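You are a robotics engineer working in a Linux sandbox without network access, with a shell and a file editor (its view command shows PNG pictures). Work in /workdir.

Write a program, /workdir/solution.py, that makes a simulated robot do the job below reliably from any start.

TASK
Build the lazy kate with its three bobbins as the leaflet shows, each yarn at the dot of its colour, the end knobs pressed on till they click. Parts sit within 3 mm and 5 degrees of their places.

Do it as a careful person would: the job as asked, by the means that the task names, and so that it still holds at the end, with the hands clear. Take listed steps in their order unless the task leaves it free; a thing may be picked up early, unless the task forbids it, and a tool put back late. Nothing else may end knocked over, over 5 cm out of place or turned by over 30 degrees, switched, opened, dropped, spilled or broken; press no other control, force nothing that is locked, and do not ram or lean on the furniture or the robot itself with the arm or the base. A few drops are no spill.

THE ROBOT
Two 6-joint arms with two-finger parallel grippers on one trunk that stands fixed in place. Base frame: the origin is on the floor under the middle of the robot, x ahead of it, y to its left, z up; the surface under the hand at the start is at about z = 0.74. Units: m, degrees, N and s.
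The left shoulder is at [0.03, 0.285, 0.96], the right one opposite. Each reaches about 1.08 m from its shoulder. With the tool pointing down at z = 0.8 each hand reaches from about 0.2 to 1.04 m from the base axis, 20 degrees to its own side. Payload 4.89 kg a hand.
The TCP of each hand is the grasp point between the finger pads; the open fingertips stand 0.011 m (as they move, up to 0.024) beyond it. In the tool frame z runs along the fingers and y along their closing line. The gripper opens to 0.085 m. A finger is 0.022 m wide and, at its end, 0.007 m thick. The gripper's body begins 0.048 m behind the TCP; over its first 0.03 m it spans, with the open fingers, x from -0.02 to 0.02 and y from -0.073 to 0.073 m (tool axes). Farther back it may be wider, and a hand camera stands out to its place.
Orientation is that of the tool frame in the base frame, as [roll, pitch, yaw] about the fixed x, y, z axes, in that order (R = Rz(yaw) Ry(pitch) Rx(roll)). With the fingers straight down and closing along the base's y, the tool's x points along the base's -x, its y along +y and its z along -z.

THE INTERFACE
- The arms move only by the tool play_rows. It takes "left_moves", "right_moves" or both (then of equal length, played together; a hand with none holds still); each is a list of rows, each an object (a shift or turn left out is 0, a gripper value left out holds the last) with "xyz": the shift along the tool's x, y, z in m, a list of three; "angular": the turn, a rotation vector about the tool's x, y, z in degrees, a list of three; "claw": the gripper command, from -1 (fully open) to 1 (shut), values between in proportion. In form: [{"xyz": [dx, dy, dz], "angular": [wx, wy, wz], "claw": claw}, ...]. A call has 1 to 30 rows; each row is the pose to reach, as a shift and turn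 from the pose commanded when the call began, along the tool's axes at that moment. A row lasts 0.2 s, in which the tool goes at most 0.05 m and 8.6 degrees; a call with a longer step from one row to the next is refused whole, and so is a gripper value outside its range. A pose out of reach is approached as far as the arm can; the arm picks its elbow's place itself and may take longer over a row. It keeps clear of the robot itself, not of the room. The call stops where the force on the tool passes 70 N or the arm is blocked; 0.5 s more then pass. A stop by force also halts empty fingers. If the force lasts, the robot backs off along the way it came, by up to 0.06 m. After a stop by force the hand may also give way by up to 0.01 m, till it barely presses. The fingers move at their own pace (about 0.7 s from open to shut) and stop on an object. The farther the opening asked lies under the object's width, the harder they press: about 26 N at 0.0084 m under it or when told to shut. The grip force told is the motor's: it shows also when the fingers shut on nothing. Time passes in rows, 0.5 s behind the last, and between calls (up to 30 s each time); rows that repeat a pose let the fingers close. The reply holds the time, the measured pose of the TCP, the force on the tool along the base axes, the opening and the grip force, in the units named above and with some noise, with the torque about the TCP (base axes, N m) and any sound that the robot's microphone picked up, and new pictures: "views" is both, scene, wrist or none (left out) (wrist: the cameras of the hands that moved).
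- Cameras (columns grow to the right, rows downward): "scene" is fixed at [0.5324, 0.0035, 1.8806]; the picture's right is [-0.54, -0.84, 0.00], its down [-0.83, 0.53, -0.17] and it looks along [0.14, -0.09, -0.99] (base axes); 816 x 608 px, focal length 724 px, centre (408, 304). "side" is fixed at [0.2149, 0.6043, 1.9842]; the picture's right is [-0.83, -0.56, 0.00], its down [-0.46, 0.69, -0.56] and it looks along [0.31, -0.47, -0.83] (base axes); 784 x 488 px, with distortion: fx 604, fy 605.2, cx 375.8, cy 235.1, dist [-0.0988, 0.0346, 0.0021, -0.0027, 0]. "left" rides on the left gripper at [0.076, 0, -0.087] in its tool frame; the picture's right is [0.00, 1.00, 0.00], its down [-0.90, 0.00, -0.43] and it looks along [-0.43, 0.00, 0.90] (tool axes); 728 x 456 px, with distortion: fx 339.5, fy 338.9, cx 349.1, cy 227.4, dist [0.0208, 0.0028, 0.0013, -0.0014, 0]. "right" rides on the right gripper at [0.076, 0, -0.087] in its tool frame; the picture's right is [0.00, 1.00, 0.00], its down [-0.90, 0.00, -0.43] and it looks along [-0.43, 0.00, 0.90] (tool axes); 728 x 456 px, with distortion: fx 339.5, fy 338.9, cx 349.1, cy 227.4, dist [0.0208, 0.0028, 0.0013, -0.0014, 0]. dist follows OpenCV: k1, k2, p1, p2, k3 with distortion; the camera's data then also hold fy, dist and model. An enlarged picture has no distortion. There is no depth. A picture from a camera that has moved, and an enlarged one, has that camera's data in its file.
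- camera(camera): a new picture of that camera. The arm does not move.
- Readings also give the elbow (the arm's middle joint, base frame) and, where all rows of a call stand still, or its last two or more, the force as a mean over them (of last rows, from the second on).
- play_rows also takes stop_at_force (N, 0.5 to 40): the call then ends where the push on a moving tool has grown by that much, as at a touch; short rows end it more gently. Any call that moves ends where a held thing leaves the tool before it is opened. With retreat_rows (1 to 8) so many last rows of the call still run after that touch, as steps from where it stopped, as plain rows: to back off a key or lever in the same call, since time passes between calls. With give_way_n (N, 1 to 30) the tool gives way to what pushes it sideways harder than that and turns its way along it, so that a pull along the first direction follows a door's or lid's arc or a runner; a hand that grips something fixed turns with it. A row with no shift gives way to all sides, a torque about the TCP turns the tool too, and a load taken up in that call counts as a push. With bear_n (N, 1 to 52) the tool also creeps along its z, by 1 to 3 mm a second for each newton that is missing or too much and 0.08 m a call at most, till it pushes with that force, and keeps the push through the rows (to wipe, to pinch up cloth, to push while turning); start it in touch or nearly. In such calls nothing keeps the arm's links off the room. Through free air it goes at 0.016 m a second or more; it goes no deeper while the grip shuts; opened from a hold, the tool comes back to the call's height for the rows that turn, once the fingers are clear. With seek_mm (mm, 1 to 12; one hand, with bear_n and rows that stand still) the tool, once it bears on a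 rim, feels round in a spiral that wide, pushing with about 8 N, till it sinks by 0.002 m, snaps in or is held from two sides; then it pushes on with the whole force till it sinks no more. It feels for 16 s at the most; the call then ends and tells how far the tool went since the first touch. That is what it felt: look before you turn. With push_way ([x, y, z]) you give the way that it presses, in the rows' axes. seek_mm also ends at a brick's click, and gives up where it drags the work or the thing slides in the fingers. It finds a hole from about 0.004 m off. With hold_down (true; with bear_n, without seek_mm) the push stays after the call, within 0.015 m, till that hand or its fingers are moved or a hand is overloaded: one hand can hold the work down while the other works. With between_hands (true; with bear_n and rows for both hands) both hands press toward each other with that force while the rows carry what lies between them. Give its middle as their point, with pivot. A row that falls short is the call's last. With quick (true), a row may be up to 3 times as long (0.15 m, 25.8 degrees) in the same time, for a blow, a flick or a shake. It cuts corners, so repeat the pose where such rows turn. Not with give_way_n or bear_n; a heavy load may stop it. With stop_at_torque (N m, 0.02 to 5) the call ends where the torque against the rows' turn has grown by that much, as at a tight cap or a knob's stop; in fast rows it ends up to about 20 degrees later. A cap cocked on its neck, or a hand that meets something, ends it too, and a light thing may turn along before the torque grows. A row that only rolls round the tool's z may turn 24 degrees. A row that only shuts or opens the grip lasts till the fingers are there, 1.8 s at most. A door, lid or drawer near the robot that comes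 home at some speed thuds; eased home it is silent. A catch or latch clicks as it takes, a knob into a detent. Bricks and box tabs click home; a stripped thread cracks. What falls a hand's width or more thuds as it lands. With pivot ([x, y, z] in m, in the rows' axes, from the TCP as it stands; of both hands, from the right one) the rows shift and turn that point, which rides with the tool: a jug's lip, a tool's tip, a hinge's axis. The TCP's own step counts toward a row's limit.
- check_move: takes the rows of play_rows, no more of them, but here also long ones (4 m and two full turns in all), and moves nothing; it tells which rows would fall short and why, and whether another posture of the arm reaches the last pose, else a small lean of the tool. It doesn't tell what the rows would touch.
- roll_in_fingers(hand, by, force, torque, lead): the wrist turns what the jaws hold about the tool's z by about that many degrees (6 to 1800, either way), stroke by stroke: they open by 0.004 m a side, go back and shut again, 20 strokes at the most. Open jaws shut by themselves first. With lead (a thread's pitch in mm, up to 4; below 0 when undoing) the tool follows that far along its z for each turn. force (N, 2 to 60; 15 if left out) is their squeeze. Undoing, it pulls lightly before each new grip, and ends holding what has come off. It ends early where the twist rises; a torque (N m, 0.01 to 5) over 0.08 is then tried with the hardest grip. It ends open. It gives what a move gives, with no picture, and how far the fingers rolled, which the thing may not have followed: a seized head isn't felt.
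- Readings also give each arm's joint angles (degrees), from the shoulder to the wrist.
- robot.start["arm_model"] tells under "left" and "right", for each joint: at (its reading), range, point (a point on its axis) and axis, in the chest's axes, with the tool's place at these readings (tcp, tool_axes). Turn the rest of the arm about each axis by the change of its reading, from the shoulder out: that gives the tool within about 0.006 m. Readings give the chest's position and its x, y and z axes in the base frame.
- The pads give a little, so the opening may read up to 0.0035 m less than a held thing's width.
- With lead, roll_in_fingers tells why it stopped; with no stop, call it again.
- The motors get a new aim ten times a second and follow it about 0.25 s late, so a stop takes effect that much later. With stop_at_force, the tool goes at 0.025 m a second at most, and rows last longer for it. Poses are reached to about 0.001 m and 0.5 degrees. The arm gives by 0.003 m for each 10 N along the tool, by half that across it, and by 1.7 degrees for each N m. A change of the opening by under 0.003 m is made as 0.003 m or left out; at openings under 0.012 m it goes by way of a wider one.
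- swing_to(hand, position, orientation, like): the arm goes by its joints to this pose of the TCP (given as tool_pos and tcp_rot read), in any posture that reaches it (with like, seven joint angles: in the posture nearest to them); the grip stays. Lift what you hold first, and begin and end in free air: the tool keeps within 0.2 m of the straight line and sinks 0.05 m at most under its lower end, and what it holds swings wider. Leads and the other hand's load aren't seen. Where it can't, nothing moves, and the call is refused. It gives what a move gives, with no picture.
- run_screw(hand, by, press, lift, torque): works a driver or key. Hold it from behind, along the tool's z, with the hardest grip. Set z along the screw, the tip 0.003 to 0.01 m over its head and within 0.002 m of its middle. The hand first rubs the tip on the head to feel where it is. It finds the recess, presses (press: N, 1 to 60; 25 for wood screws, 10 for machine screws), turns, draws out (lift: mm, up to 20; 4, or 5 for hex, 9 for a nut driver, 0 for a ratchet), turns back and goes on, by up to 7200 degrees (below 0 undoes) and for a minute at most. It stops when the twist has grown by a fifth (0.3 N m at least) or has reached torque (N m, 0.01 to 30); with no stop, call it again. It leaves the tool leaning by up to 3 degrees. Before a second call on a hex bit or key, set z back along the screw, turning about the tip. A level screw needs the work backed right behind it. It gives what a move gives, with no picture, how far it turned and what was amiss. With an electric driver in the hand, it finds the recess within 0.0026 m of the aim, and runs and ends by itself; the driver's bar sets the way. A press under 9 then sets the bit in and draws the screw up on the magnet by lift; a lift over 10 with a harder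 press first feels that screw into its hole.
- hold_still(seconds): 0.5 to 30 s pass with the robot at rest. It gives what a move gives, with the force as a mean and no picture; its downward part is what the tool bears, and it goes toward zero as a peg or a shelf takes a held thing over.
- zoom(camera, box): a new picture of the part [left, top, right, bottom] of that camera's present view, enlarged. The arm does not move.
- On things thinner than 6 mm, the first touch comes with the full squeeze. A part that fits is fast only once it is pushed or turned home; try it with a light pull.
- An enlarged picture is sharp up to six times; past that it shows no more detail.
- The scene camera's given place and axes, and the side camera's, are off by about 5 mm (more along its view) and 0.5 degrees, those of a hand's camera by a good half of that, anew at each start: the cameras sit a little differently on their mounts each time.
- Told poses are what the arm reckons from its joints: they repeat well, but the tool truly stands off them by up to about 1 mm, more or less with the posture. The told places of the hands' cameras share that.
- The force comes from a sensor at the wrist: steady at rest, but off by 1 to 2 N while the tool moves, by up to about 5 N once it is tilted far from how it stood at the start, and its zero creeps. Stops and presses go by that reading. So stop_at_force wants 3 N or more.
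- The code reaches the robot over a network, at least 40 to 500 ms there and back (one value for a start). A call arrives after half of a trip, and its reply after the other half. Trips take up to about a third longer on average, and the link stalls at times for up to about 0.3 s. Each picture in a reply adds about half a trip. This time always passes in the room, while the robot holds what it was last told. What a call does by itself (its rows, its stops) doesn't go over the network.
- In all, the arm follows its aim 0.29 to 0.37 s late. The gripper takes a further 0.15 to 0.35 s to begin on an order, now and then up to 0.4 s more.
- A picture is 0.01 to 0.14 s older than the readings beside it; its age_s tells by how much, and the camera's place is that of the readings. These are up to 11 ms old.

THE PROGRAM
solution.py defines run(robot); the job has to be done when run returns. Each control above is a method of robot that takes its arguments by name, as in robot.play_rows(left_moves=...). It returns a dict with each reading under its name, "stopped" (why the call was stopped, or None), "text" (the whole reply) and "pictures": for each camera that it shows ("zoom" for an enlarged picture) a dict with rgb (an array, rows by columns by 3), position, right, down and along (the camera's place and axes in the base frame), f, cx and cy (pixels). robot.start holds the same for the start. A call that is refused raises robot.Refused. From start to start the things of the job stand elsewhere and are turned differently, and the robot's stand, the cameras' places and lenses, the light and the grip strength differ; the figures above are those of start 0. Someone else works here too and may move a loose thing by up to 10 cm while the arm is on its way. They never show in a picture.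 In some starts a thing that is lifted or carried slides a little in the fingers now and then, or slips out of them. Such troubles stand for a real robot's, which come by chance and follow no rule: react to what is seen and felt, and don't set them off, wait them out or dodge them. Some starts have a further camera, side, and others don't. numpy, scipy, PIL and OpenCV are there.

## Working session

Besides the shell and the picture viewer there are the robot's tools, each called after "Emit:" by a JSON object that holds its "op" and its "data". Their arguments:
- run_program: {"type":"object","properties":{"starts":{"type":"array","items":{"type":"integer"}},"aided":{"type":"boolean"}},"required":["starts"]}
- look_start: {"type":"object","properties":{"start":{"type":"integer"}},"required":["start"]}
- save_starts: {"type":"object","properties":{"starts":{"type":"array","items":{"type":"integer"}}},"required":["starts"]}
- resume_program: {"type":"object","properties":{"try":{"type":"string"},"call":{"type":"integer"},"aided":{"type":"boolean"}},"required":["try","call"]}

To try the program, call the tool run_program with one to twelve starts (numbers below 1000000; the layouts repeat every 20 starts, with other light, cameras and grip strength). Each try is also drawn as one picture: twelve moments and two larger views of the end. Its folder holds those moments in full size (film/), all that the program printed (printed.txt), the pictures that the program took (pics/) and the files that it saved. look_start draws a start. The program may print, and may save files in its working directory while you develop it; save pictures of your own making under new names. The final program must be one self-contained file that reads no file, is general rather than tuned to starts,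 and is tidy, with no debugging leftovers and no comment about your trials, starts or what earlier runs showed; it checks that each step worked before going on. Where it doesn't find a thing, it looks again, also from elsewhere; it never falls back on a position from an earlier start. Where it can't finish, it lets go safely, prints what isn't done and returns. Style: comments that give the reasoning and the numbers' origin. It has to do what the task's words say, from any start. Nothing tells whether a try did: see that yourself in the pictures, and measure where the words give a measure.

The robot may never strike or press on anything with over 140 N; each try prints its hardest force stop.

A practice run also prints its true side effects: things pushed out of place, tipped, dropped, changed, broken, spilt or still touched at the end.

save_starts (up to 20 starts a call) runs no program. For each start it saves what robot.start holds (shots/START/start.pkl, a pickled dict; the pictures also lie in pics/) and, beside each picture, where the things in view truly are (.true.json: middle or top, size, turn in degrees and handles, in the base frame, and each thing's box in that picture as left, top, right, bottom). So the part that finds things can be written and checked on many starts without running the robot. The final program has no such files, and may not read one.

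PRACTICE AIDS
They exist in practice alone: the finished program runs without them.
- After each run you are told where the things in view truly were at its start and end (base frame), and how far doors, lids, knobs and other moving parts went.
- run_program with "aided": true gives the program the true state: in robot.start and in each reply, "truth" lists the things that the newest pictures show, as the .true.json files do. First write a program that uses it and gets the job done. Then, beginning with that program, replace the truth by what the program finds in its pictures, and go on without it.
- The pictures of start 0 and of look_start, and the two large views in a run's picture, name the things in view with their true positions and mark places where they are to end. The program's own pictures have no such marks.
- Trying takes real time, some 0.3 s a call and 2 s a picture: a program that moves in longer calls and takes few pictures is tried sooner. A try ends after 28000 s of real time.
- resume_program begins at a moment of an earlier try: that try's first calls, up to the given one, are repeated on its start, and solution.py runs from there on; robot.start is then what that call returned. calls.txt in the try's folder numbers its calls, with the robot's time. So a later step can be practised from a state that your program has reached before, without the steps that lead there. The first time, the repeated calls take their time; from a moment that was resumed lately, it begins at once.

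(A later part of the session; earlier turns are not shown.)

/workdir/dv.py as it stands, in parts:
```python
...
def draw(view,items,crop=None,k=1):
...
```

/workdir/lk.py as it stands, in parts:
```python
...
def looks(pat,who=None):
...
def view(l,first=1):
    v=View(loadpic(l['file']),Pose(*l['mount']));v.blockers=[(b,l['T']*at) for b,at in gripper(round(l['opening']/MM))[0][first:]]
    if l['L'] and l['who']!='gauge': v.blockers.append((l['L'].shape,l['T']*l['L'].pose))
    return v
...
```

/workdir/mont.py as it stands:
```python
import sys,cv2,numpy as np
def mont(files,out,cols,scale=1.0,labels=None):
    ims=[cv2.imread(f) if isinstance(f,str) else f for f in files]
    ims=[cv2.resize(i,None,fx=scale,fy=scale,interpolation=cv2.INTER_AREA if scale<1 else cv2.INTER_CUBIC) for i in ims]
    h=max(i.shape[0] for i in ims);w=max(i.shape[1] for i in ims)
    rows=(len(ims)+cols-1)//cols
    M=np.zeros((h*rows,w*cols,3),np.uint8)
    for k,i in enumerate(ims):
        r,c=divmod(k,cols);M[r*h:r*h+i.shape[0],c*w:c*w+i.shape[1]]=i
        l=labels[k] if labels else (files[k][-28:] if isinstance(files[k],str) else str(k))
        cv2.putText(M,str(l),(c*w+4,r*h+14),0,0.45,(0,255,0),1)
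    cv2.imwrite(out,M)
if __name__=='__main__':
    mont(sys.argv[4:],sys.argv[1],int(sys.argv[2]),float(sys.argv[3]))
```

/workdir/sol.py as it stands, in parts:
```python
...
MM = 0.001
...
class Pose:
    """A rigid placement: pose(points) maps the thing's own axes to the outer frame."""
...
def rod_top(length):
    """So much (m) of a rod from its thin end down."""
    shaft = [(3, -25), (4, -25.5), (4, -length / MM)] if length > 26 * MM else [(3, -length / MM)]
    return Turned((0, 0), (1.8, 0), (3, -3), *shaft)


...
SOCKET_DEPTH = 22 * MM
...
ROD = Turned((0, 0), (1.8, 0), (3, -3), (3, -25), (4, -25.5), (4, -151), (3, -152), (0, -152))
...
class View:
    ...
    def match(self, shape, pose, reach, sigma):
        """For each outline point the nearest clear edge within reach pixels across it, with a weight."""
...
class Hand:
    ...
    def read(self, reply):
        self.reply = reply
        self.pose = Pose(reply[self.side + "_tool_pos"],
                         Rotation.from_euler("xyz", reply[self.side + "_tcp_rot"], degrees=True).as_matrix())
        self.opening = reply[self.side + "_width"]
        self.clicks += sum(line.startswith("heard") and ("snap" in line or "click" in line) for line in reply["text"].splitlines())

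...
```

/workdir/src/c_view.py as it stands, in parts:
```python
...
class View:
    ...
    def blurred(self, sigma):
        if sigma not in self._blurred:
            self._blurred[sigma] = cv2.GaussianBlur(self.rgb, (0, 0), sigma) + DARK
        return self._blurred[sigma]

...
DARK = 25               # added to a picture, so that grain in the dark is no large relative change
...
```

Emit:
{"op": "run_program", "data": {"starts": [219,163,108,128,166,203]}}

```text
start 219: the program ran to its end; ended at 193 s after 111 calls; force stops 0; side effects: none; picture: runs/031_start219/film.png
truly, at the start (base frame, m): lazy kate base middle [0.657, -0.083, 0.756], turned -39.0 degrees; steel rod middle [0.601, 0.147, 0.822], turned -88.0 degrees; brake washer middle [0.614, 0.199, 0.772], turned -88.0 degrees; grooved whorl middle [0.573, -0.278, 0.759], turned -90.0 degrees; wound core middle [0.747, -0.365, 0.787], turned -90.0 degrees; bobbin flange middle [0.676, -0.285, 0.757], turned -163.0 degrees; steel rod middle [0.656, 0.149, 0.822], turned -88.0 degrees; brake washer middle [0.684, 0.202, 0.772], turned -88.0 degrees; grooved whorl middle [0.573, -0.365, 0.759], turned -90.0 degrees; wound core middle [0.781, -0.484, 0.787], turned 138.0 degrees; bobbin flange middle [0.66, -0.365, 0.757], turned -90.0 degrees; steel rod middle [0.711, 0.152, 0.822], turned -88.0 degrees; brake washer middle [0.754, 0.204, 0.772], turned -88.0 degrees; grooved whorl middle [0.523, -0.466, 0.757], turned 144.0 degrees; wound core middle [0.747, -0.278, 0.787], turned -90.0 degrees; bobbin flange middle [0.66, -0.452, 0.757], turned -90.0 degrees
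truly, at the end (base frame, m): lazy kate base middle [0.657, -0.083, 0.756], turned -39.0 degrees; steel rod middle [0.587, -0.018, 0.827], turned -87.0 degrees; brake washer middle [0.614, 0.199, 0.772], turned -88.0 degrees; grooved whorl middle [0.573, -0.278, 0.759], turned -90.0 degrees; wound core middle [0.747, -0.365, 0.787], turned -90.0 degrees; bobbin flange middle [0.676, -0.285, 0.757], turned -163.0 degrees; steel rod middle [0.734, -0.138, 0.827], turned -78.0 degrees; brake washer middle [0.684, 0.202, 0.772], turned -88.0 degrees; grooved whorl middle [0.573, -0.365, 0.759], turned -90.0 degrees; wound core middle [0.781, -0.484, 0.787], turned 138.0 degrees; bobbin flange middle [0.66, -0.365, 0.757], turned -90.0 degrees; steel rod middle [0.661, -0.078, 0.827], turned -87.0 degrees; brake washer middle [0.754, 0.204, 0.772], turned -88.0 degrees; grooved whorl middle [0.523, -0.466, 0.757], turned 144.0 degrees; wound core middle [0.747, -0.278, 0.787], turned -90.0 degrees; bobbin flange middle [0.66, -0.452, 0.757], turned -90.0 degrees
Not done: washer at the red dot, washer at the yellow dot, washer at the blue dot, whorl at the red dot, whorl at the yellow dot, whorl at the blue dot, red core at the red dot, yellow core at the yellow dot, blue core at the blue dot, flange at the red dot, flange at the yellow dot, flange at the blue dot, bar at the yellow dot, knob at the red dot, knob at the yellow dot, knob at the blue dot, click at the red dot, click at the yellow dot, click at the blue dot

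start 163: the program ran to its end; ended at 166 s after 110 calls; force stops 0; side effects: none; picture: runs/031_start163/film.png
truly, at the start (base frame, m): lazy kate base middle [0.645, 0.006, 0.756], turned -143.0 degrees; steel rod middle [0.563, 0.208, 0.822], turned -89.0 degrees; brake washer middle [0.577, 0.26, 0.772], turned -89.0 degrees; grooved whorl middle [0.577, -0.198, 0.759], turned -138.0 degrees; wound core middle [0.74, -0.302, 0.787], turned -147.0 degrees; bobbin flange middle [0.66, -0.228, 0.757], turned -90.0 degrees; steel rod middle [0.618, 0.209, 0.822], turned -89.0 degrees; brake washer middle [0.647, 0.261, 0.772], turned -89.0 degrees; grooved whorl middle [0.573, -0.315, 0.759], turned -90.0 degrees; wound core middle [0.842, -0.367, 0.775], turned 3.0 degrees; bobbin flange middle [0.66, -0.315, 0.757], turned -90.0 degrees; steel rod middle [0.673, 0.21, 0.822], turned -89.0 degrees; brake washer middle [0.717, 0.262, 0.772], turned -89.0 degrees; grooved whorl middle [0.551, -0.431, 0.759], turned -33.0 degrees; wound core middle [0.748, -0.198, 0.787], turned 52.0 degrees; bobbin flange middle [0.66, -0.402, 0.757], turned -90.0 degrees
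truly, at the end (base frame, m): lazy kate base middle [0.645, 0.006, 0.756], turned -143.0 degrees; steel rod middle [0.725, 0.058, 0.827], turned -81.0 degrees; brake washer middle [0.577, 0.26, 0.772], turned -89.0 degrees; grooved whorl middle [0.577, -0.198, 0.759], turned -138.0 degrees; wound core middle [0.74, -0.302, 0.787], turned -147.0 degrees; bobbin flange middle [0.66, -0.228, 0.757], turned -90.0 degrees; steel rod middle [0.572, -0.056, 0.827], turned -89.0 degrees; brake washer middle [0.647, 0.261, 0.772], turned -89.0 degrees; grooved whorl middle [0.573, -0.315, 0.759], turned -90.0 degrees; wound core middle [0.842, -0.367, 0.775], turned 3.0 degrees; bobbin flange middle [0.66, -0.315, 0.757], turned -90.0 degrees; steel rod middle [0.649, 0.001, 0.827], turned -83.0 degrees; brake washer middle [0.717, 0.262, 0.772], turned -89.0 degrees; grooved whorl middle [0.551, -0.431, 0.759], turned -33.0 degrees; wound core middle [0.748, -0.198, 0.787], turned 52.0 degrees; bobbin flange middle [0.66, -0.402, 0.757], turned -90.0 degrees
Not done: washer at the red dot, washer at the yellow dot, washer at the blue dot, whorl at the red dot, whorl at the yellow dot, whorl at the blue dot, red core at the red dot, yellow core at the yellow dot, blue core at the blue dot, flange at the red dot, flange at the yellow dot, flange at the blue dot, bar at the yellow dot, knob at the red dot, knob at the yellow dot, knob at the blue dot, click at the red dot, click at the yellow dot, click at the blue dot

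start 108: the program ran to its end; ended at 200 s after 120 calls; force stops 0; side effects: none; picture: runs/031_start108/film.png
truly, at the start (base frame, m): lazy kate base middle [0.74, -0.061, 0.756], turned 106.0 degrees; steel rod middle [0.705, 0.152, 0.822], turned -88.0 degrees; brake washer middle [0.718, 0.203, 0.772], turned -88.0 degrees; grooved whorl middle [0.673, -0.278, 0.759], turned -90.0 degrees; wound core middle [0.847, -0.365, 0.787], turned -90.0 degrees; bobbin flange middle [0.76, -0.278, 0.757], turned -90.0 degrees; steel rod middle [0.76, 0.154, 0.822], turned -88.0 degrees; brake washer middle [0.788, 0.206, 0.772], turned -88.0 degrees; grooved whorl middle [0.673, -0.365, 0.759], turned -90.0 degrees; wound core middle [0.95, -0.447, 0.761], turned -94.0 degrees; bobbin flange middle [0.76, -0.365, 0.757], turned -90.0 degrees; steel rod middle [0.815, 0.156, 0.822], turned -88.0 degrees; brake washer middle [0.858, 0.209, 0.772], turned -88.0 degrees; grooved whorl middle [0.673, -0.452, 0.759], turned -90.0 degrees; wound core middle [0.83, -0.271, 0.787], turned 50.0 degrees; bobbin flange middle [0.776, -0.48, 0.757], turned 63.0 degrees
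truly, at the end (base frame, m): lazy kate base middle [0.74, -0.061, 0.756], turned 106.0 degrees; steel rod middle [0.734, -0.063, 0.827], turned -87.0 degrees; brake washer middle [0.718, 0.203, 0.772], turned -88.0 degrees; grooved whorl middle [0.673, -0.278, 0.759], turned -90.0 degrees; wound core middle [0.847, -0.365, 0.787], turned -90.0 degrees; bobbin flange middle [0.76, -0.278, 0.757], turned -90.0 degrees; steel rod middle [0.76, -0.154, 0.827], turned -87.0 degrees; brake washer middle [0.788, 0.206, 0.772], turned -88.0 degrees; grooved whorl middle [0.673, -0.365, 0.759], turned -90.0 degrees; wound core middle [0.95, -0.447, 0.761], turned -94.0 degrees; bobbin flange middle [0.76, -0.365, 0.757], turned -90.0 degrees; steel rod middle [0.707, 0.028, 0.827], turned -87.0 degrees; brake washer middle [0.858, 0.209, 0.772], turned -88.0 degrees; grooved whorl middle [0.673, -0.452, 0.759], turned -90.0 degrees; wound core middle [0.83, -0.271, 0.787], turned 50.0 degrees; bobbin flange middle [0.776, -0.48, 0.757], turned 63.0 degrees
Setback: the rod is not where it was
Not done: washer at the red dot, washer at the yellow dot, washer at the blue dot, whorl at the red dot, whorl at the yellow dot, whorl at the blue dot, red core at the red dot, yellow core at the yellow dot, blue core at the blue dot, flange at the red dot, flange at the yellow dot, flange at the blue dot, bar at the yellow dot, knob at the red dot, knob at the yellow dot, knob at the blue dot, click at the red dot, click at the yellow dot, click at the blue dot

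start 128: the program ran to its end; ended at 177 s after 113 calls; force stops 0; side effects: none; picture: runs/031_start128/film.png
truly, at the start (base frame, m): lazy kate base middle [0.74, -0.061, 0.756], turned 106.0 degrees; steel rod middle [0.705, 0.152, 0.822], turned -88.0 degrees; brake washer middle [0.718, 0.203, 0.772], turned -88.0 degrees; grooved whorl middle [0.673, -0.278, 0.759], turned -90.0 degrees; wound core middle [0.847, -0.365, 0.787], turned -90.0 degrees; bobbin flange middle [0.76, -0.278, 0.757], turned -90.0 degrees; steel rod middle [0.76, 0.154, 0.822], turned -88.0 degrees; brake washer middle [0.788, 0.206, 0.772], turned -88.0 degrees; grooved whorl middle [0.673, -0.365, 0.759], turned -90.0 degrees; wound core middle [0.95, -0.447, 0.761], turned -94.0 degrees; bobbin flange middle [0.76, -0.365, 0.757], turned -90.0 degrees; steel rod middle [0.815, 0.156, 0.822], turned -88.0 degrees; brake washer middle [0.858, 0.209, 0.772], turned -88.0 degrees; grooved whorl middle [0.673, -0.452, 0.759], turned -90.0 degrees; wound core middle [0.83, -0.271, 0.787], turned 50.0 degrees; bobbin flange middle [0.776, -0.48, 0.757], turned 63.0 degrees
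truly, at the end (base frame, m): lazy kate base middle [0.74, -0.061, 0.756], turned 106.0 degrees; steel rod middle [0.707, 0.028, 0.827], turned -80.0 degrees; brake washer middle [0.718, 0.203, 0.772], turned -88.0 degrees; grooved whorl middle [0.673, -0.278, 0.759], turned -90.0 degrees; wound core middle [0.847, -0.365, 0.787], turned -90.0 degrees; bobbin flange middle [0.76, -0.278, 0.757], turned -90.0 degrees; steel rod middle [0.734, -0.063, 0.827], turned -87.0 degrees; brake washer middle [0.788, 0.206, 0.772], turned -88.0 degrees; grooved whorl middle [0.673, -0.365, 0.759], turned -90.0 degrees; wound core middle [0.95, -0.447, 0.761], turned -94.0 degrees; bobbin flange middle [0.76, -0.365, 0.757], turned -90.0 degrees; steel rod middle [0.76, -0.154, 0.827], turned -87.0 degrees; brake washer middle [0.858, 0.209, 0.772], turned -88.0 degrees; grooved whorl middle [0.673, -0.452, 0.759], turned -90.0 degrees; wound core middle [0.83, -0.271, 0.787], turned 50.0 degrees; bobbin flange middle [0.776, -0.48, 0.757], turned 63.0 degrees
Not done: washer at the red dot, washer at the yellow dot, washer at the blue dot, whorl at the red dot, whorl at the yellow dot, whorl at the blue dot, red core at the red dot, yellow core at the yellow dot, blue core at the blue dot, flange at the red dot, flange at the yellow dot, flange at the blue dot, bar at the yellow dot, knob at the red dot, knob at the yellow dot, knob at the blue dot, click at the red dot, click at the yellow dot, click at the blue dot

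start 166: the program ran to its end; ended at 194 s after 111 calls; force stops 0; side effects: none; picture: runs/031_start166/film.png
truly, at the start (base frame, m): lazy kate base middle [0.742, -0.006, 0.756], turned -10.0 degrees; steel rod middle [0.668, 0.227, 0.822], turned -75.0 degrees; brake washer middle [0.669, 0.28, 0.772], turned -75.0 degrees; grooved whorl middle [0.674, -0.202, 0.759], turned -93.0 degrees; wound core middle [0.879, -0.351, 0.787], turned -76.0 degrees; bobbin flange middle [0.761, -0.222, 0.757], turned -93.0 degrees; steel rod middle [0.721, 0.241, 0.822], turned -75.0 degrees; brake washer middle [0.737, 0.298, 0.772], turned -75.0 degrees; grooved whorl middle [0.669, -0.289, 0.759], turned -93.0 degrees; wound core middle [0.94, -0.417, 0.76], turned 91.0 degrees; bobbin flange middle [0.756, -0.293, 0.757], turned -93.0 degrees; steel rod middle [0.774, 0.255, 0.822], turned -75.0 degrees; brake washer middle [0.805, 0.316, 0.772], turned -75.0 degrees; grooved whorl middle [0.632, -0.378, 0.759], turned -24.0 degrees; wound core middle [0.847, -0.211, 0.787], turned -93.0 degrees; bobbin flange middle [0.795, -0.417, 0.757], turned -26.0 degrees
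truly, at the end (base frame, m): lazy kate base middle [0.742, -0.006, 0.756], turned -10.0 degrees; steel rod middle [0.649, 0.017, 0.827], turned -76.0 degrees; brake washer middle [0.669, 0.28, 0.772], turned -75.0 degrees; grooved whorl middle [0.674, -0.202, 0.759], turned -93.0 degrees; wound core middle [0.879, -0.351, 0.787], turned -76.0 degrees; bobbin flange middle [0.761, -0.222, 0.757], turned -93.0 degrees; steel rod middle [0.837, -0.017, 0.827], turned -75.0 degrees; brake washer middle [0.737, 0.298, 0.772], turned -75.0 degrees; grooved whorl middle [0.669, -0.289, 0.759], turned -93.0 degrees; wound core middle [0.94, -0.417, 0.76], turned 91.0 degrees; bobbin flange middle [0.756, -0.293, 0.757], turned -93.0 degrees; steel rod middle [0.743, 0.0, 0.827], turned -75.0 degrees; brake washer middle [0.805, 0.316, 0.772], turned -75.0 degrees; grooved whorl middle [0.632, -0.378, 0.759], turned -24.0 degrees; wound core middle [0.847, -0.211, 0.787], turned -93.0 degrees; bobbin flange middle [0.795, -0.417, 0.757], turned -26.0 degrees
Not done: washer at the red dot, washer at the yellow dot, washer at the blue dot, whorl at the red dot, whorl at the yellow dot, whorl at the blue dot, red core at the red dot, yellow core at the yellow dot, blue core at the blue dot, flange at the red dot, flange at the yellow dot, flange at the blue dot, bar at the yellow dot, knob at the red dot, knob at the yellow dot, knob at the blue dot, click at the red dot, click at the yellow dot, click at the blue dot

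start 203: the program ran to its end; ended at 193 s after 108 calls; force stops 0; side effects: none; picture: runs/031_start203/film.png
truly, at the start (base frame, m): lazy kate base middle [0.645, 0.006, 0.756], turned -143.0 degrees; steel rod middle [0.563, 0.208, 0.822], turned -89.0 degrees; brake washer middle [0.577, 0.26, 0.772], turned -89.0 degrees; grooved whorl middle [0.577, -0.198, 0.759], turned -138.0 degrees; wound core middle [0.74, -0.302, 0.787], turned -147.0 degrees; bobbin flange middle [0.66, -0.228, 0.757], turned -90.0 degrees; steel rod middle [0.618, 0.209, 0.822], turned -89.0 degrees; brake washer middle [0.647, 0.261, 0.772], turned -89.0 degrees; grooved whorl middle [0.573, -0.315, 0.759], turned -90.0 degrees; wound core middle [0.842, -0.367, 0.775], turned 3.0 degrees; bobbin flange middle [0.66, -0.315, 0.757], turned -90.0 degrees; steel rod middle [0.673, 0.21, 0.822], turned -89.0 degrees; brake washer middle [0.717, 0.262, 0.772], turned -89.0 degrees; grooved whorl middle [0.551, -0.431, 0.759], turned -33.0 degrees; wound core middle [0.748, -0.198, 0.787], turned 52.0 degrees; bobbin flange middle [0.66, -0.402, 0.757], turned -90.0 degrees
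truly, at the end (base frame, m): lazy kate base middle [0.645, 0.006, 0.756], turned -143.0 degrees; steel rod middle [0.724, 0.058, 0.827], turned -89.0 degrees; brake washer middle [0.577, 0.26, 0.772], turned -89.0 degrees; grooved whorl middle [0.577, -0.198, 0.759], turned -138.0 degrees; wound core middle [0.74, -0.302, 0.787], turned -147.0 degrees; bobbin flange middle [0.66, -0.228, 0.757], turned -90.0 degrees; steel rod middle [0.649, 0.001, 0.827], turned -89.0 degrees; brake washer middle [0.647, 0.261, 0.772], turned -89.0 degrees; grooved whorl middle [0.573, -0.315, 0.759], turned -90.0 degrees; wound core middle [0.842, -0.367, 0.775], turned 3.0 degrees; bobbin flange middle [0.66, -0.315, 0.757], turned -90.0 degrees; steel rod middle [0.572, -0.056, 0.827], turned -89.0 degrees; brake washer middle [0.717, 0.262, 0.772], turned -89.0 degrees; grooved whorl middle [0.551, -0.431, 0.759], turned -33.0 degrees; wound core middle [0.748, -0.198, 0.787], turned 52.0 degrees; bobbin flange middle [0.66, -0.402, 0.757], turned -90.0 degrees
Not done: washer at the red dot, washer at the yellow dot, washer at the blue dot, whorl at the red dot, whorl at the yellow dot, whorl at the blue dot, red core at the red dot, yellow core at the yellow dot, blue core at the blue dot, flange at the red dot, flange at the yellow dot, flange at the blue dot, bar at the yellow dot, knob at the red dot, knob at the yellow dot, knob at the blue dot, click at the red dot, click at the yellow dot, click at the blue dot
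```

```bash
cd /workdir; for s in 219 163 108 128 166 203; do echo "## $s"; grep "FALSE\|lower depth\|gauge_foot \[ \|gauge_foot \[-\|!! add\|RSS" runs/031_start$s/log.txt | grep -v "^   [lr] " | cut -c1-120; done; grep -B12 -m1 '!! add' runs/031_start108/log.txt | cut -c1-170
```

```text
## 219
!! FALSE -4.915490159909205 -0.000644030062722139 [-10.1437   0.     122.897 ]
    lower depth -1.6 of 38.0 off [-0.6 -0.1]
    gauge_foot [  1.5  -0.7 -27.8] foot [  0.1  -1.3 124.2]
    lower depth 21.4 of 38.0 off [-0.   0.2]
!! FALSE -2.9005511855428376 -0.0009921341626901309 [ -5.7418   0.     122.661 ]
    lower depth -0.6 of 38.0 off [0.3 0.2]
    gauge_foot [  1.   -0.8 -27.5] foot [  0.4  -0.5 124.5]
    lower depth 21.9 of 38.0 off [-0.3  0.3]
!! FALSE -4.284174285589757 0.0014966587600835361 [ -9.1218   0.     125.5828]
    lower depth -2.3 of 38.0 off [-1.1  0.4]
    gauge_foot [ -1.   -0.8 -14.6] foot [ -0.1  -0.8 137.4]
    lower depth 21.5 of 38.0 off [-0.8 -0. ]
RSS 462 CPU 13.749489499
## 163
!! FALSE 3.743115891553999 -0.0015305776042881588 [  7.5991   0.     122.2194]
    lower depth 1.6 of 38.0 off [0.2 0.1]
    gauge_foot [  0.2  -0.5 -27.9] foot [ -0.4  -0.8 124.1]
    lower depth 22.2 of 38.0 off [-0.3  0.2]
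!! FALSE -4.055946340491936 -0.001488893792150301 [ -8.5856   0.     122.3139]
    lower depth -1.5 of 38.0 off [-0.3  0.4]
    gauge_foot [  0.7  -0.6 -27.1] foot [  0.1  -0.9 124.9]
    lower depth 22.5 of 38.0 off [-0.4  0.1]
!! FALSE -2.395964693204205 -0.0005271193229820281 [ -4.1593   0.     123.1012]
    lower depth -0.5 of 38.0 off [-0.   0.6]
    gauge_foot [  1.3  -0.7 -27.5] foot [  0.9  -0.4 124.5]
    lower depth 22.2 of 38.0 off [-0.6 -0.2]
RSS 462 CPU 12.662284341
## 108
!! FALSE -2.447633732617308 0.0013659689882748714 [ 21.0248   0.     122.9123]
    lower depth 0.1 of 38.0 off [-0.5 -0.5]
    gauge_foot [-12.2  -1.2 -26.1] foot [ 25.7  -0.6 121.1]
    lower depth 22.4 of 38.0 off [-0.5  0.2]
!! FALSE -3.6593413285809198 0.001635443472010881 [ -7.5203   0.     125.6269]
    lower depth -1.8 of 38.0 off [-0.2 -0.3]
    gauge_foot [  0.9  -1.3 -27.3] foot [ -0.1  -1.  124.7]
    lower depth 22.5 of 38.0 off [-0.3  0.2]
!! add the rod is not where it was
!! FALSE 2.7897994543717073 0.0015324494368236525 [  5.8922   0.     125.1881]
    lower depth 1.3 of 38.0 off [-0.4 -0.3]
    gauge_foot [  0.6  -1.  -27.3] foot [ -0.4  -0.7 124.7]
    lower depth 22.1 of 38.0 off [-0.4  0.5]
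RSS 470 CPU 23.322627005
## 128
!! FALSE -3.1820387264866183 0.0017704344848256369 [ 19.9007   0.     123.9066]
    lower depth -0.2 of 38.0 off [-0.2 -0.2]
    gauge_foot [-12.   -0.5 -25.8] foot [ 26.5  -0.5 121.2]
    lower depth 22.4 of 38.0 off [-0.3 -0.3]
!! FALSE -4.263646230459134 -1.1427961953299981e-05 [ -8.6755   0.     123.0831]
    lower depth -1.7 of 38.0 off [0.3 0.6]
    gauge_foot [  0.5  -0.5 -28. ] foot [ -0.1  -0.5 124. ]
    lower depth 21.6 of 38.0 off [-0.  -0.1]
!! FALSE 3.8194704591291884 0.0018019956256703504 [  8.1348   0.     125.3824]
    lower depth 2.0 of 38.0 off [0.7 0.1]
    gauge_foot [  1.1  -0.6 -27.8] foot [ -0.4  -0.6 124.2]
    lower depth 21.7 of 38.0 off [-0.1  0.1]
RSS 463 CPU 16.347008204
## 166
!! FALSE 3.1885086760592465 0.00030177730908801737 [  7.306    0.     124.0397]
    lower depth 0.6 of 38.0 off [-0.4  0.6]
    gauge_foot [ -0.3   0.1 -27. ] foot [  0.1   0.4 125. ]
    lower depth 22.2 of 38.0 off [-1.2  0.1]
!! FALSE 4.115939307196042 0.0015602376083913249 [  8.5634   0.     125.3788]
    lower depth 1.8 of 38.0 off [-0.6  0.3]
    gauge_foot [  0.5   0.2 -27.2] foot [ -0.5   0.2 124.8]
    lower depth 20.8 of 38.0 off [-0.1 -0. ]
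!! FALSE 4.936632697237181 0.0006874855196847154 [ 36.8399   0.     118.6929]
    lower depth 1.6 of 38.0 off [0.4 0.4]
    gauge_foot [ -9.8  -0.  -27.4] foot [ 26.9   0.6 120.1]
    lower depth 20.9 of 38.0 off [-0.6 -0.4]
RSS 456 CPU 15.364586674
## 203
!! FALSE 2.204337386908337 -0.0012347353473959992 [  5.1171   0.     122.3695]
    lower depth 1.1 of 38.0 off [-0.1  0.6]
    gauge_foot [  0.4   0.8 -27.8] foot [  0.8   0.5 124.2]
    lower depth 21.8 of 38.0 off [-0.5  0.2]
!! FALSE 2.261116097051101 0.0019532738538929643 [  4.4103   0.     126.0326]
    lower depth 1.0 of 38.0 off [-0.4 -0. ]
    gauge_foot [  0.4   0.7 -27.3] foot [ -0.2   0.7 124.7]
    lower depth 21.8 of 38.0 off [-0.8  0.3]
!! FALSE 2.3391487325567235 -0.0014528205256601541 [  4.7931   0.     122.1017]
    lower depth 1.3 of 38.0 off [0.1 0.8]
    gauge_foot [  0.5   1.  -27.9] foot [  0.1   0.7 124.1]
    lower depth 21.5 of 38.0 off [-0.2  0.6]
RSS 456 CPU 12.796400976
    options left yaw -0 lean 0 rating 0.0 gap 76.8
   l 145.9 fly [0.8135 0.1555 1.0433] e [ 0.1  0.2 -0.2] [-0.2  0.4  0. ] F [0.1, -0.7, -0.4] w 0.0197 {'opening': np.float64(0.02)} 
    look pick call 88
    fit locate 0.48 [0.814  0.1556 0.8974] d [ 0.5  0.2 -0. ] lean [-0.3 -0.2] n2 0.2s
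    locate rod [0.814  0.1556 0.8214] axis [-0. -0.  1.]
    options left yaw -0 lean 0 rating 0.0 gap 76.6
   l 148.3 hover_over [0.814  0.1556 0.9333] e [-0.1  0.3 -0.3] [-0.2 -0.1 -0. ] F [0.1, -0.1, -0.4] w 0.0197  
    look pick call 91
    fit locate 0.16 [0.8134 0.1549 0.8967] d [-0.6 -0.8 -0.7] lean [ 0.  -0.1] n2 0.1s
    fit locate 0.18 [0.8139 0.1557 0.8971] d [ 1.6  0.  -0.4] lean [-1.6 -0.1] n12 0.2s
!! locate the rod is not where it was
!! pick the rod is not where it was
!! add the rod is not where it was
```

```bash
cd /workdir; grep -A16 -m1 '!! add' runs/031_start108/log.txt | grep -v "look_round\|options"| cut -c1-170; cat > t_a.py <<'E'
from lk import *
ims=[]
sh=rod_top(ROD.height-SOCKET_DEPTH)
for run,ns in(('031_start108',(88,91)),('023_start163',(29,32))):
  L={l['n']:l for l in looks(run,['pick'])}
  for n in ns:
    v=view(L[n]);ims.append(v.rgb[:,:,::-1].astype(np.uint8))
mont(ims,'m1.png',2,1.0)
E
python t_a.py
```

```text
!! add the rod is not where it was
   l 153.0 fly [0.33 0.55 1.12] e [ 0.2 -0.1  0. ] [ 0.1 -0.2 -0.1] F [0.1, -0.1, -0.3] w 0.0197 {'opening': None} 
== add ['rod', 2]
   l 162.6 fly [0.8135 0.1555 1.0433] e [-0.  -0.2 -0.5] [ 0.2 -0.1 -0.1] F [0.7, -0.5, -0.4] w 0.0197 {'opening': np.float64(0.02)} 
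    look pick call 96
    fit locate 0.49 [0.8137 0.1556 0.8974] d [ 0.2  0.1 -0. ] lean [-0.2 -0.1] n2 0.2s
    locate rod [0.8137 0.1556 0.8214] axis [-0. -0.  1.]
   l 165.1 hover_over [0.8137 0.1556 0.9332] e [-0.1  0.2 -0.2] [ 0.2 -0.1 -0.1] F [0.2, 0.2, -0.2] w 0.0197  
    look pick call 99
    fit locate 0.25 [0.8138 0.1556 0.8973] d [ 0.1  0.  -0.1] lean [ 0.1 -0.1] n2 0.1s
    fit locate 0.26 [0.8134 0.1556 0.8979] d [1.4 0.  0.4] lean [-1.5 -0.1] n12 0.2s
    locate rod [0.8138 0.1556 0.8213] axis [-0.  0.  1.]
```

View /workdir/m1.png

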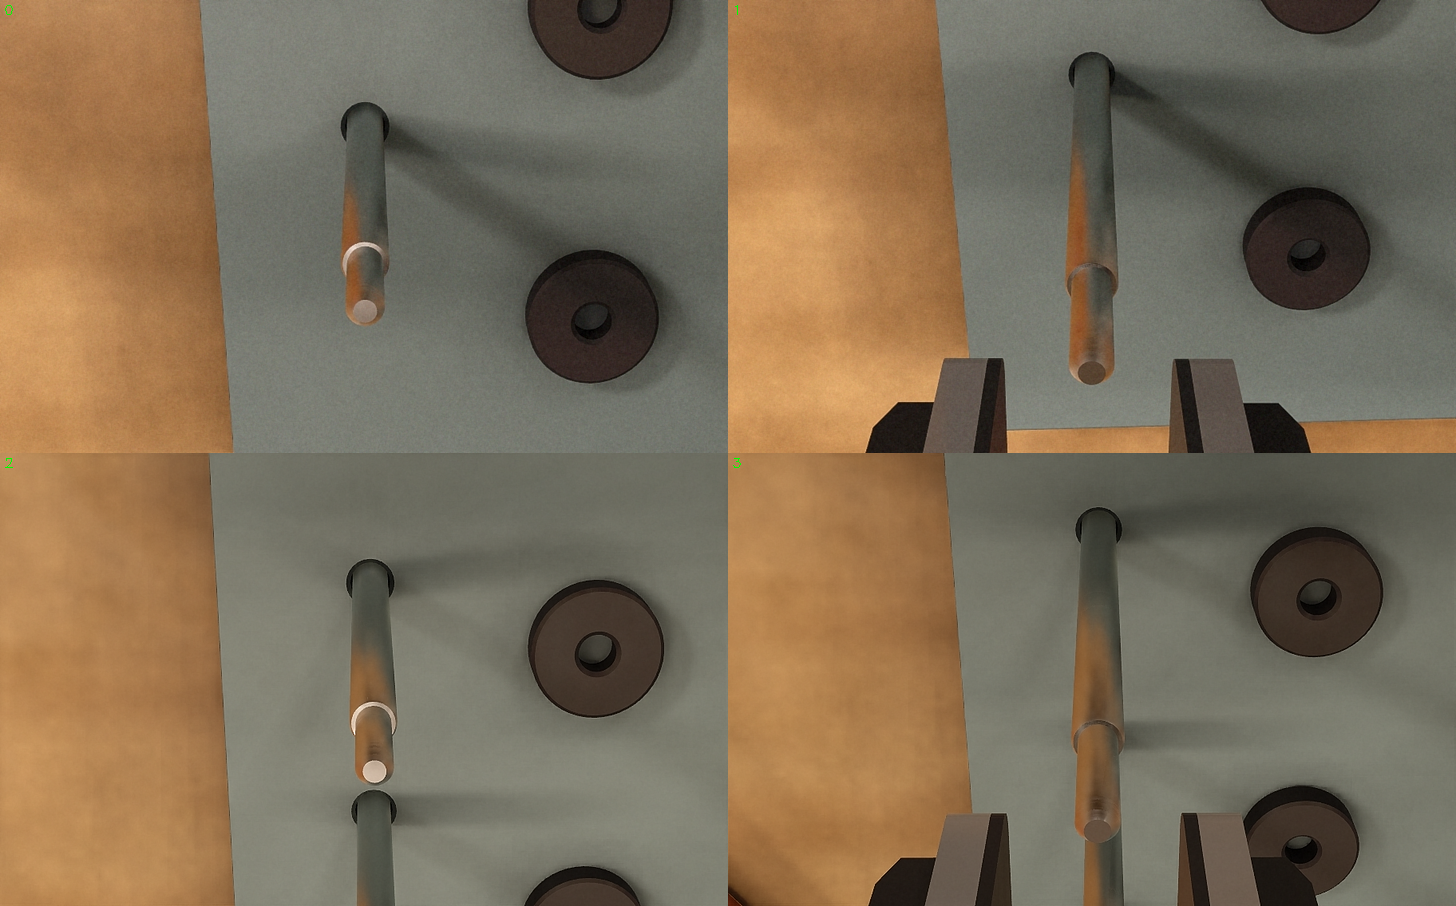

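```bash
cd /workdir; cat > t_s.py <<'E'
import glob,re,sys,collections,numpy as np
np.set_printoptions(precision=2,suppress=True,linewidth=200)
S=collections.defaultdict(list)
for pat in sys.argv[1:]:
  for f in sorted(glob.glob(f'runs/{pat}/log.txt')):
    kind='-';k=0;who=None;last=None
    for l in open(f):
        m=re.match(r"== add \['(?:\w+ )?(\w+)'",l)
        if m: kind=m[1];k=0
        m=re.match(r'    look (\w+)',l)
        if m:
            if last: S[last[0]].append(last[1:])
            last=None;who=m[1];k+=who=='pick'
        m=re.match(r'    fit (\w+) ([-\d.]+)',l)
        if m:
            key=(m[1]+(str(2-k%2) if m[1]=='locate' else ''),kind)
            last=(key,max(float(m[2]),last[1] if last and last[0]==key else -1),f[5:-8])
for k in sorted(S):
    v=sorted(S[k]);a=np.array([x[0] for x in v]);print(k,len(a),np.percentile(a,[5,25,50]),[(x[0],x[1][1:3]+'/'+x[1][9:]) for x in v[:4]])
E
python t_s.py '011_*' '030_*' '023_*'
```

```text
('calibrate', '-') 288 [0.61 0.63 0.65] [(0.57, '30/207'), (0.59, '11/116'), (0.59, '11/121'), (0.6, '11/113')]
('confirm', 'bar') 26 [0.06 0.38 0.42] [(0.04, '23/167'), (0.06, '23/162'), (0.07, '23/166'), (0.07, '23/166')]
('confirm', 'core') 86 [0.02 0.44 0.47] [(0.0, '23/166'), (0.01, '11/118'), (0.01, '11/118'), (0.01, '23/165')]
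('confirm', 'flange') 87 [0.1  0.49 0.56] [(0.08, '23/165'), (0.08, '23/167'), (0.08, '23/167'), (0.09, '23/167')]
('confirm', 'knob') 48 [0.09 0.67 0.69] [(0.04, '23/162'), (0.08, '23/162'), (0.09, '23/162'), (0.09, '23/162')]
('confirm', 'rod') 97 [0.07 0.38 0.42] [(0.01, '23/164'), (0.05, '23/165'), (0.06, '23/163'), (0.07, '23/160')]
('confirm', 'washer') 81 [0.05 0.5  0.53] [(0.03, '23/167'), (0.04, '23/160'), (0.04, '23/165'), (0.05, '23/160')]
('confirm', 'whorl') 88 [0.04 0.4  0.44] [(0.02, '23/162'), (0.03, '23/160'), (0.04, '11/114'), (0.04, '23/160')]
('fitted', 'bar') 27 [0.55 0.59 0.64] [(0.48, '11/128'), (0.55, '30/206'), (0.56, '11/113'), (0.56, '30/202')]
('fitted', 'core') 72 [0.47 0.49 0.52] [(0.42, '11/121'), (0.44, '30/205'), (0.45, '23/167'), (0.46, '11/126')]
('fitted', 'flange') 69 [0.48 0.51 0.53] [(0.45, '11/121'), (0.47, '11/121'), (0.48, '11/114'), (0.48, '11/120')]
('fitted', 'knob') 61 [0.49 0.56 0.59] [(0.31, '23/162'), (0.42, '23/162'), (0.48, '30/218'), (0.49, '30/209')]
('fitted', 'washer') 75 [0.49 0.54 0.56] [(0.46, '30/218'), (0.47, '11/117'), (0.48, '11/121'), (0.48, '30/218')]
('fitted', 'whorl') 74 [0.48 0.53 0.55] [(0.46, '30/204'), (0.47, '11/114'), (0.47, '11/114'), (0.48, '11/126')]
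('gauge_rod', 'rod') 144 [0.34 0.39 0.42] [(0.26, '11/118'), (0.28, '30/207'), (0.3, '11/128'), (0.32, '11/116')]
('locate1', 'bar') 30 [0.74 0.77 0.79] [(0.73, '23/162'), (0.73, '30/204'), (0.76, '11/114'), (0.76, '11/121')]
('locate1', 'core') 102 [0.39 0.57 0.64] [(0.36, '30/209'), (0.37, '23/166'), (0.38, '11/113'), (0.38, '11/126')]
('locate1', 'flange') 84 [0.62 0.64 0.65] [(0.52, '11/114'), (0.57, '23/165'), (0.57, '23/165'), (0.61, '30/207')]
('locate1', 'knob') 65 [0.53 0.75 0.75] [(0.38, '23/162'), (0.46, '23/162'), (0.48, '23/162'), (0.51, '23/162')]
('locate1', 'rod') 91 [0.27 0.48 0.49] [(0.08, '23/164'), (0.18, '23/164'), (0.18, '23/166'), (0.19, '23/164')]
('locate1', 'washer') 83 [0.55 0.59 0.61] [(0.12, '23/160'), (0.13, '23/160'), (0.53, '23/166'), (0.54, '23/161')]
('locate1', 'whorl') 84 [0.53 0.57 0.59] [(0.52, '30/207'), (0.53, '11/113'), (0.53, '11/114'), (0.53, '23/167')]
('locate2', 'bar') 29 [0.67 0.71 0.73] [(0.63, '23/162'), (0.66, '30/204'), (0.68, '11/119'), (0.68, '11/121')]
('locate2', 'core') 102 [0.38 0.49 0.57] [(0.02, '11/112'), (0.34, '11/118'), (0.36, '11/113'), (0.36, '11/126')]
('locate2', 'flange') 83 [0.2  0.61 0.63] [(0.04, '23/165'), (0.05, '23/165'), (0.11, '23/165'), (0.12, '23/165')]
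('locate2', 'knob') 64 [0.41 0.64 0.66] [(-0.0, '23/162'), (0.3, '23/162'), (0.37, '23/162'), (0.39, '11/114')]
('locate2', 'rod') 86 [0.39 0.44 0.45] [(0.24, '23/163'), (0.35, '30/219'), (0.39, '11/116'), (0.39, '30/202')]
('locate2', 'washer') 81 [0.49 0.58 0.6 ] [(0.02, '30/202'), (0.04, '11/120'), (0.08, '23/161'), (0.47, '23/166')]
('locate2', 'whorl') 84 [0.51 0.56 0.58] [(-0.0, '11/116'), (0.0, '23/160'), (0.11, '30/204'), (0.47, '30/207')]
('prepare', '-') 28 [0.62 0.63 0.66] [(0.61, '11/118'), (0.62, '11/119'), (0.62, '23/162'), (0.62, '30/209')]
('sight_base', 'bar') 3 [0.49 0.49 0.49] [(0.49, '23/167'), (0.49, '23/167'), (0.53, '11/112')]
('sight_base', 'flange') 4 [0.38 0.4  0.49] [(0.37, '23/165'), (0.41, '23/165'), (0.58, '23/161'), (0.58, '23/161')]
('sight_base', 'knob') 2 [0.54 0.55 0.55] [(0.54, '23/162'), (0.56, '23/162')]
('sight_base', 'rod') 150 [0.51 0.56 0.62] [(0.41, '30/219'), (0.43, '30/219'), (0.47, '30/219'), (0.47, '30/219')]
('sight_base', 'washer') 1 [0.58 0.58 0.58] [(0.58, '23/160')]
('sight_base', 'whorl') 4 [0.54 0.56 0.57] [(0.53, '11/114'), (0.57, '23/160'), (0.57, '23/160'), (0.6, '23/160')]
('sight_tip', 'bar') 73 [0.34 0.4  0.43] [(0.05, '11/112'), (0.06, '11/112'), (0.08, '11/112'), (0.33, '30/202')]
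('sight_tip', 'core') 72 [0.4  0.47 0.49] [(0.37, '11/117'), (0.38, '11/114'), (0.38, '11/126'), (0.4, '11/119')]
('sight_tip', 'flange') 69 [0.44 0.51 0.54] [(0.4, '11/126'), (0.41, '11/117'), (0.44, '11/113'), (0.44, '23/166')]
('sight_tip', 'knob') 61 [0.33 0.49 0.52] [(0.25, '30/202'), (0.29, '11/116'), (0.31, '30/209'), (0.33, '11/119')]
('sight_tip', 'washer') 75 [0.38 0.43 0.49] [(0.35, '23/162'), (0.35, '30/209'), (0.37, '11/116'), (0.38, '11/126')]
('sight_tip', 'whorl') 74 [0.39 0.43 0.48] [(0.38, '11/126'), (0.38, '23/166'), (0.38, '30/206'), (0.39, '11/114')]
```

```bash
cd /workdir; cat > t_a.py <<'E'
from lk import *
ims=[];lab=[]
for run in ('030_start202','011_start116','030_start209','011_start119'):
    log=open(f'runs/{run}/log.txt').read();L={l['n']:l for l in looks(run,['sight_tip'])}
    c=sorted((float(s),int(n),p,d) for n,s,p,d in re.findall(r'look sight_tip call (\d+)\n    fit sight_tip ([\d.]+) \[([^\]]*)\] d \[([^\]]*)\]',log))[0]
    v=view(L[c[1]]);P=Pose([float(x) for x in c[2].split()]);print(c)
    ims+=[v.rgb[:,:,::-1].astype(np.uint8),draw(v,[(rod_top(13*MM),P)])];lab+=[run,c[0]]
mont(ims,'m1.png',4,0.55,lab)
E
python t_a.py
```

```text
(0.25, 325, ' 0.754  -0.0688  0.9029', ' 0.  -1.6  0. ')
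(0.29, 356, ' 0.7779 -0.0884  0.903 ', ' 0.2  0.5 -0. ')
(0.31, 336, ' 0.7571 -0.0764  0.9026', '-0.1  0.2  0. ')
(0.33, 356, ' 0.7332 -0.1374  0.9027', '-0.4  0.3 -0. ')
```

View /workdir/m1.png

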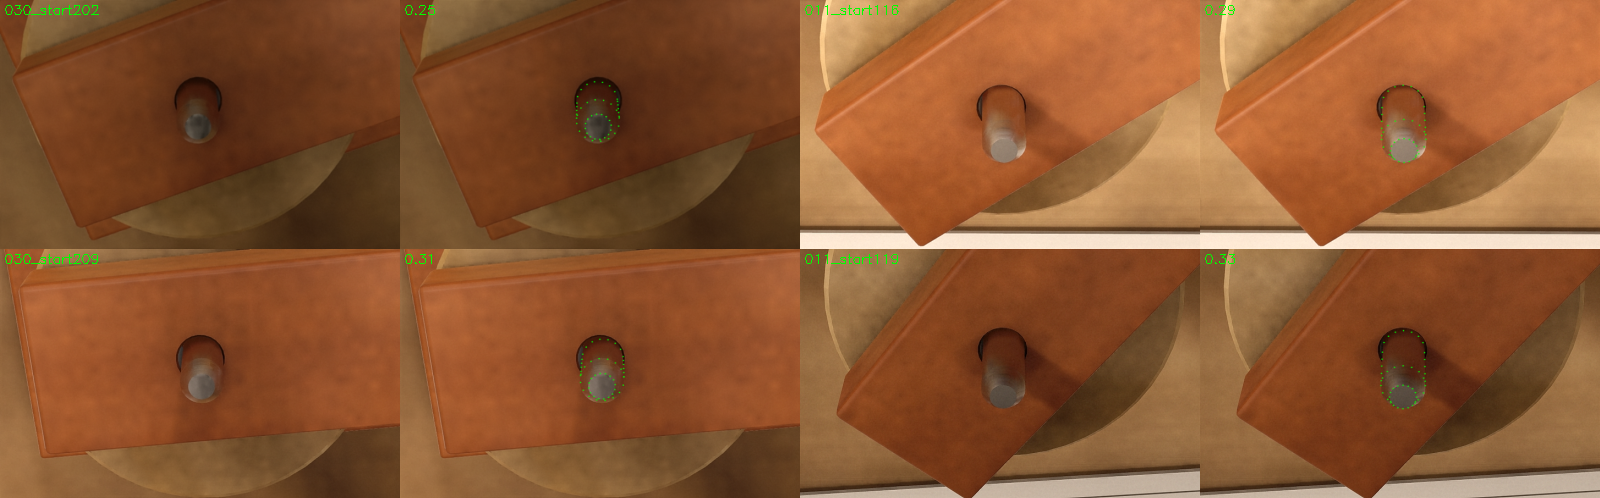

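```bash
cd /workdir; python - <<'E'
def sub(f,a,b,n=1):
    s=open(f).read();assert s.count(a)==n,(f,a,s.count(a));open(f,'w').write(s.replace(a,b))
sub('src/c_view.py','''            self._blurred[sigma] = cv2.GaussianBlur(self.rgb, (0, 0), sigma) + DARK
''','''            self._blurred = {sigma: cv2.GaussianBlur(self.rgb, (0, 0), sigma) + DARK}       # only the last is kept
''')
E
python build.py src/z_log.py; python t_mock2.py 1
```

```text
__init__ [] 123 165
scores [] 169 174
scores [] 179 185
scores [] 191 196
__init__ [] 202 214
The lazy kate is built.
1 520.2000000000002 0.8930551711194227 35.008825111
```

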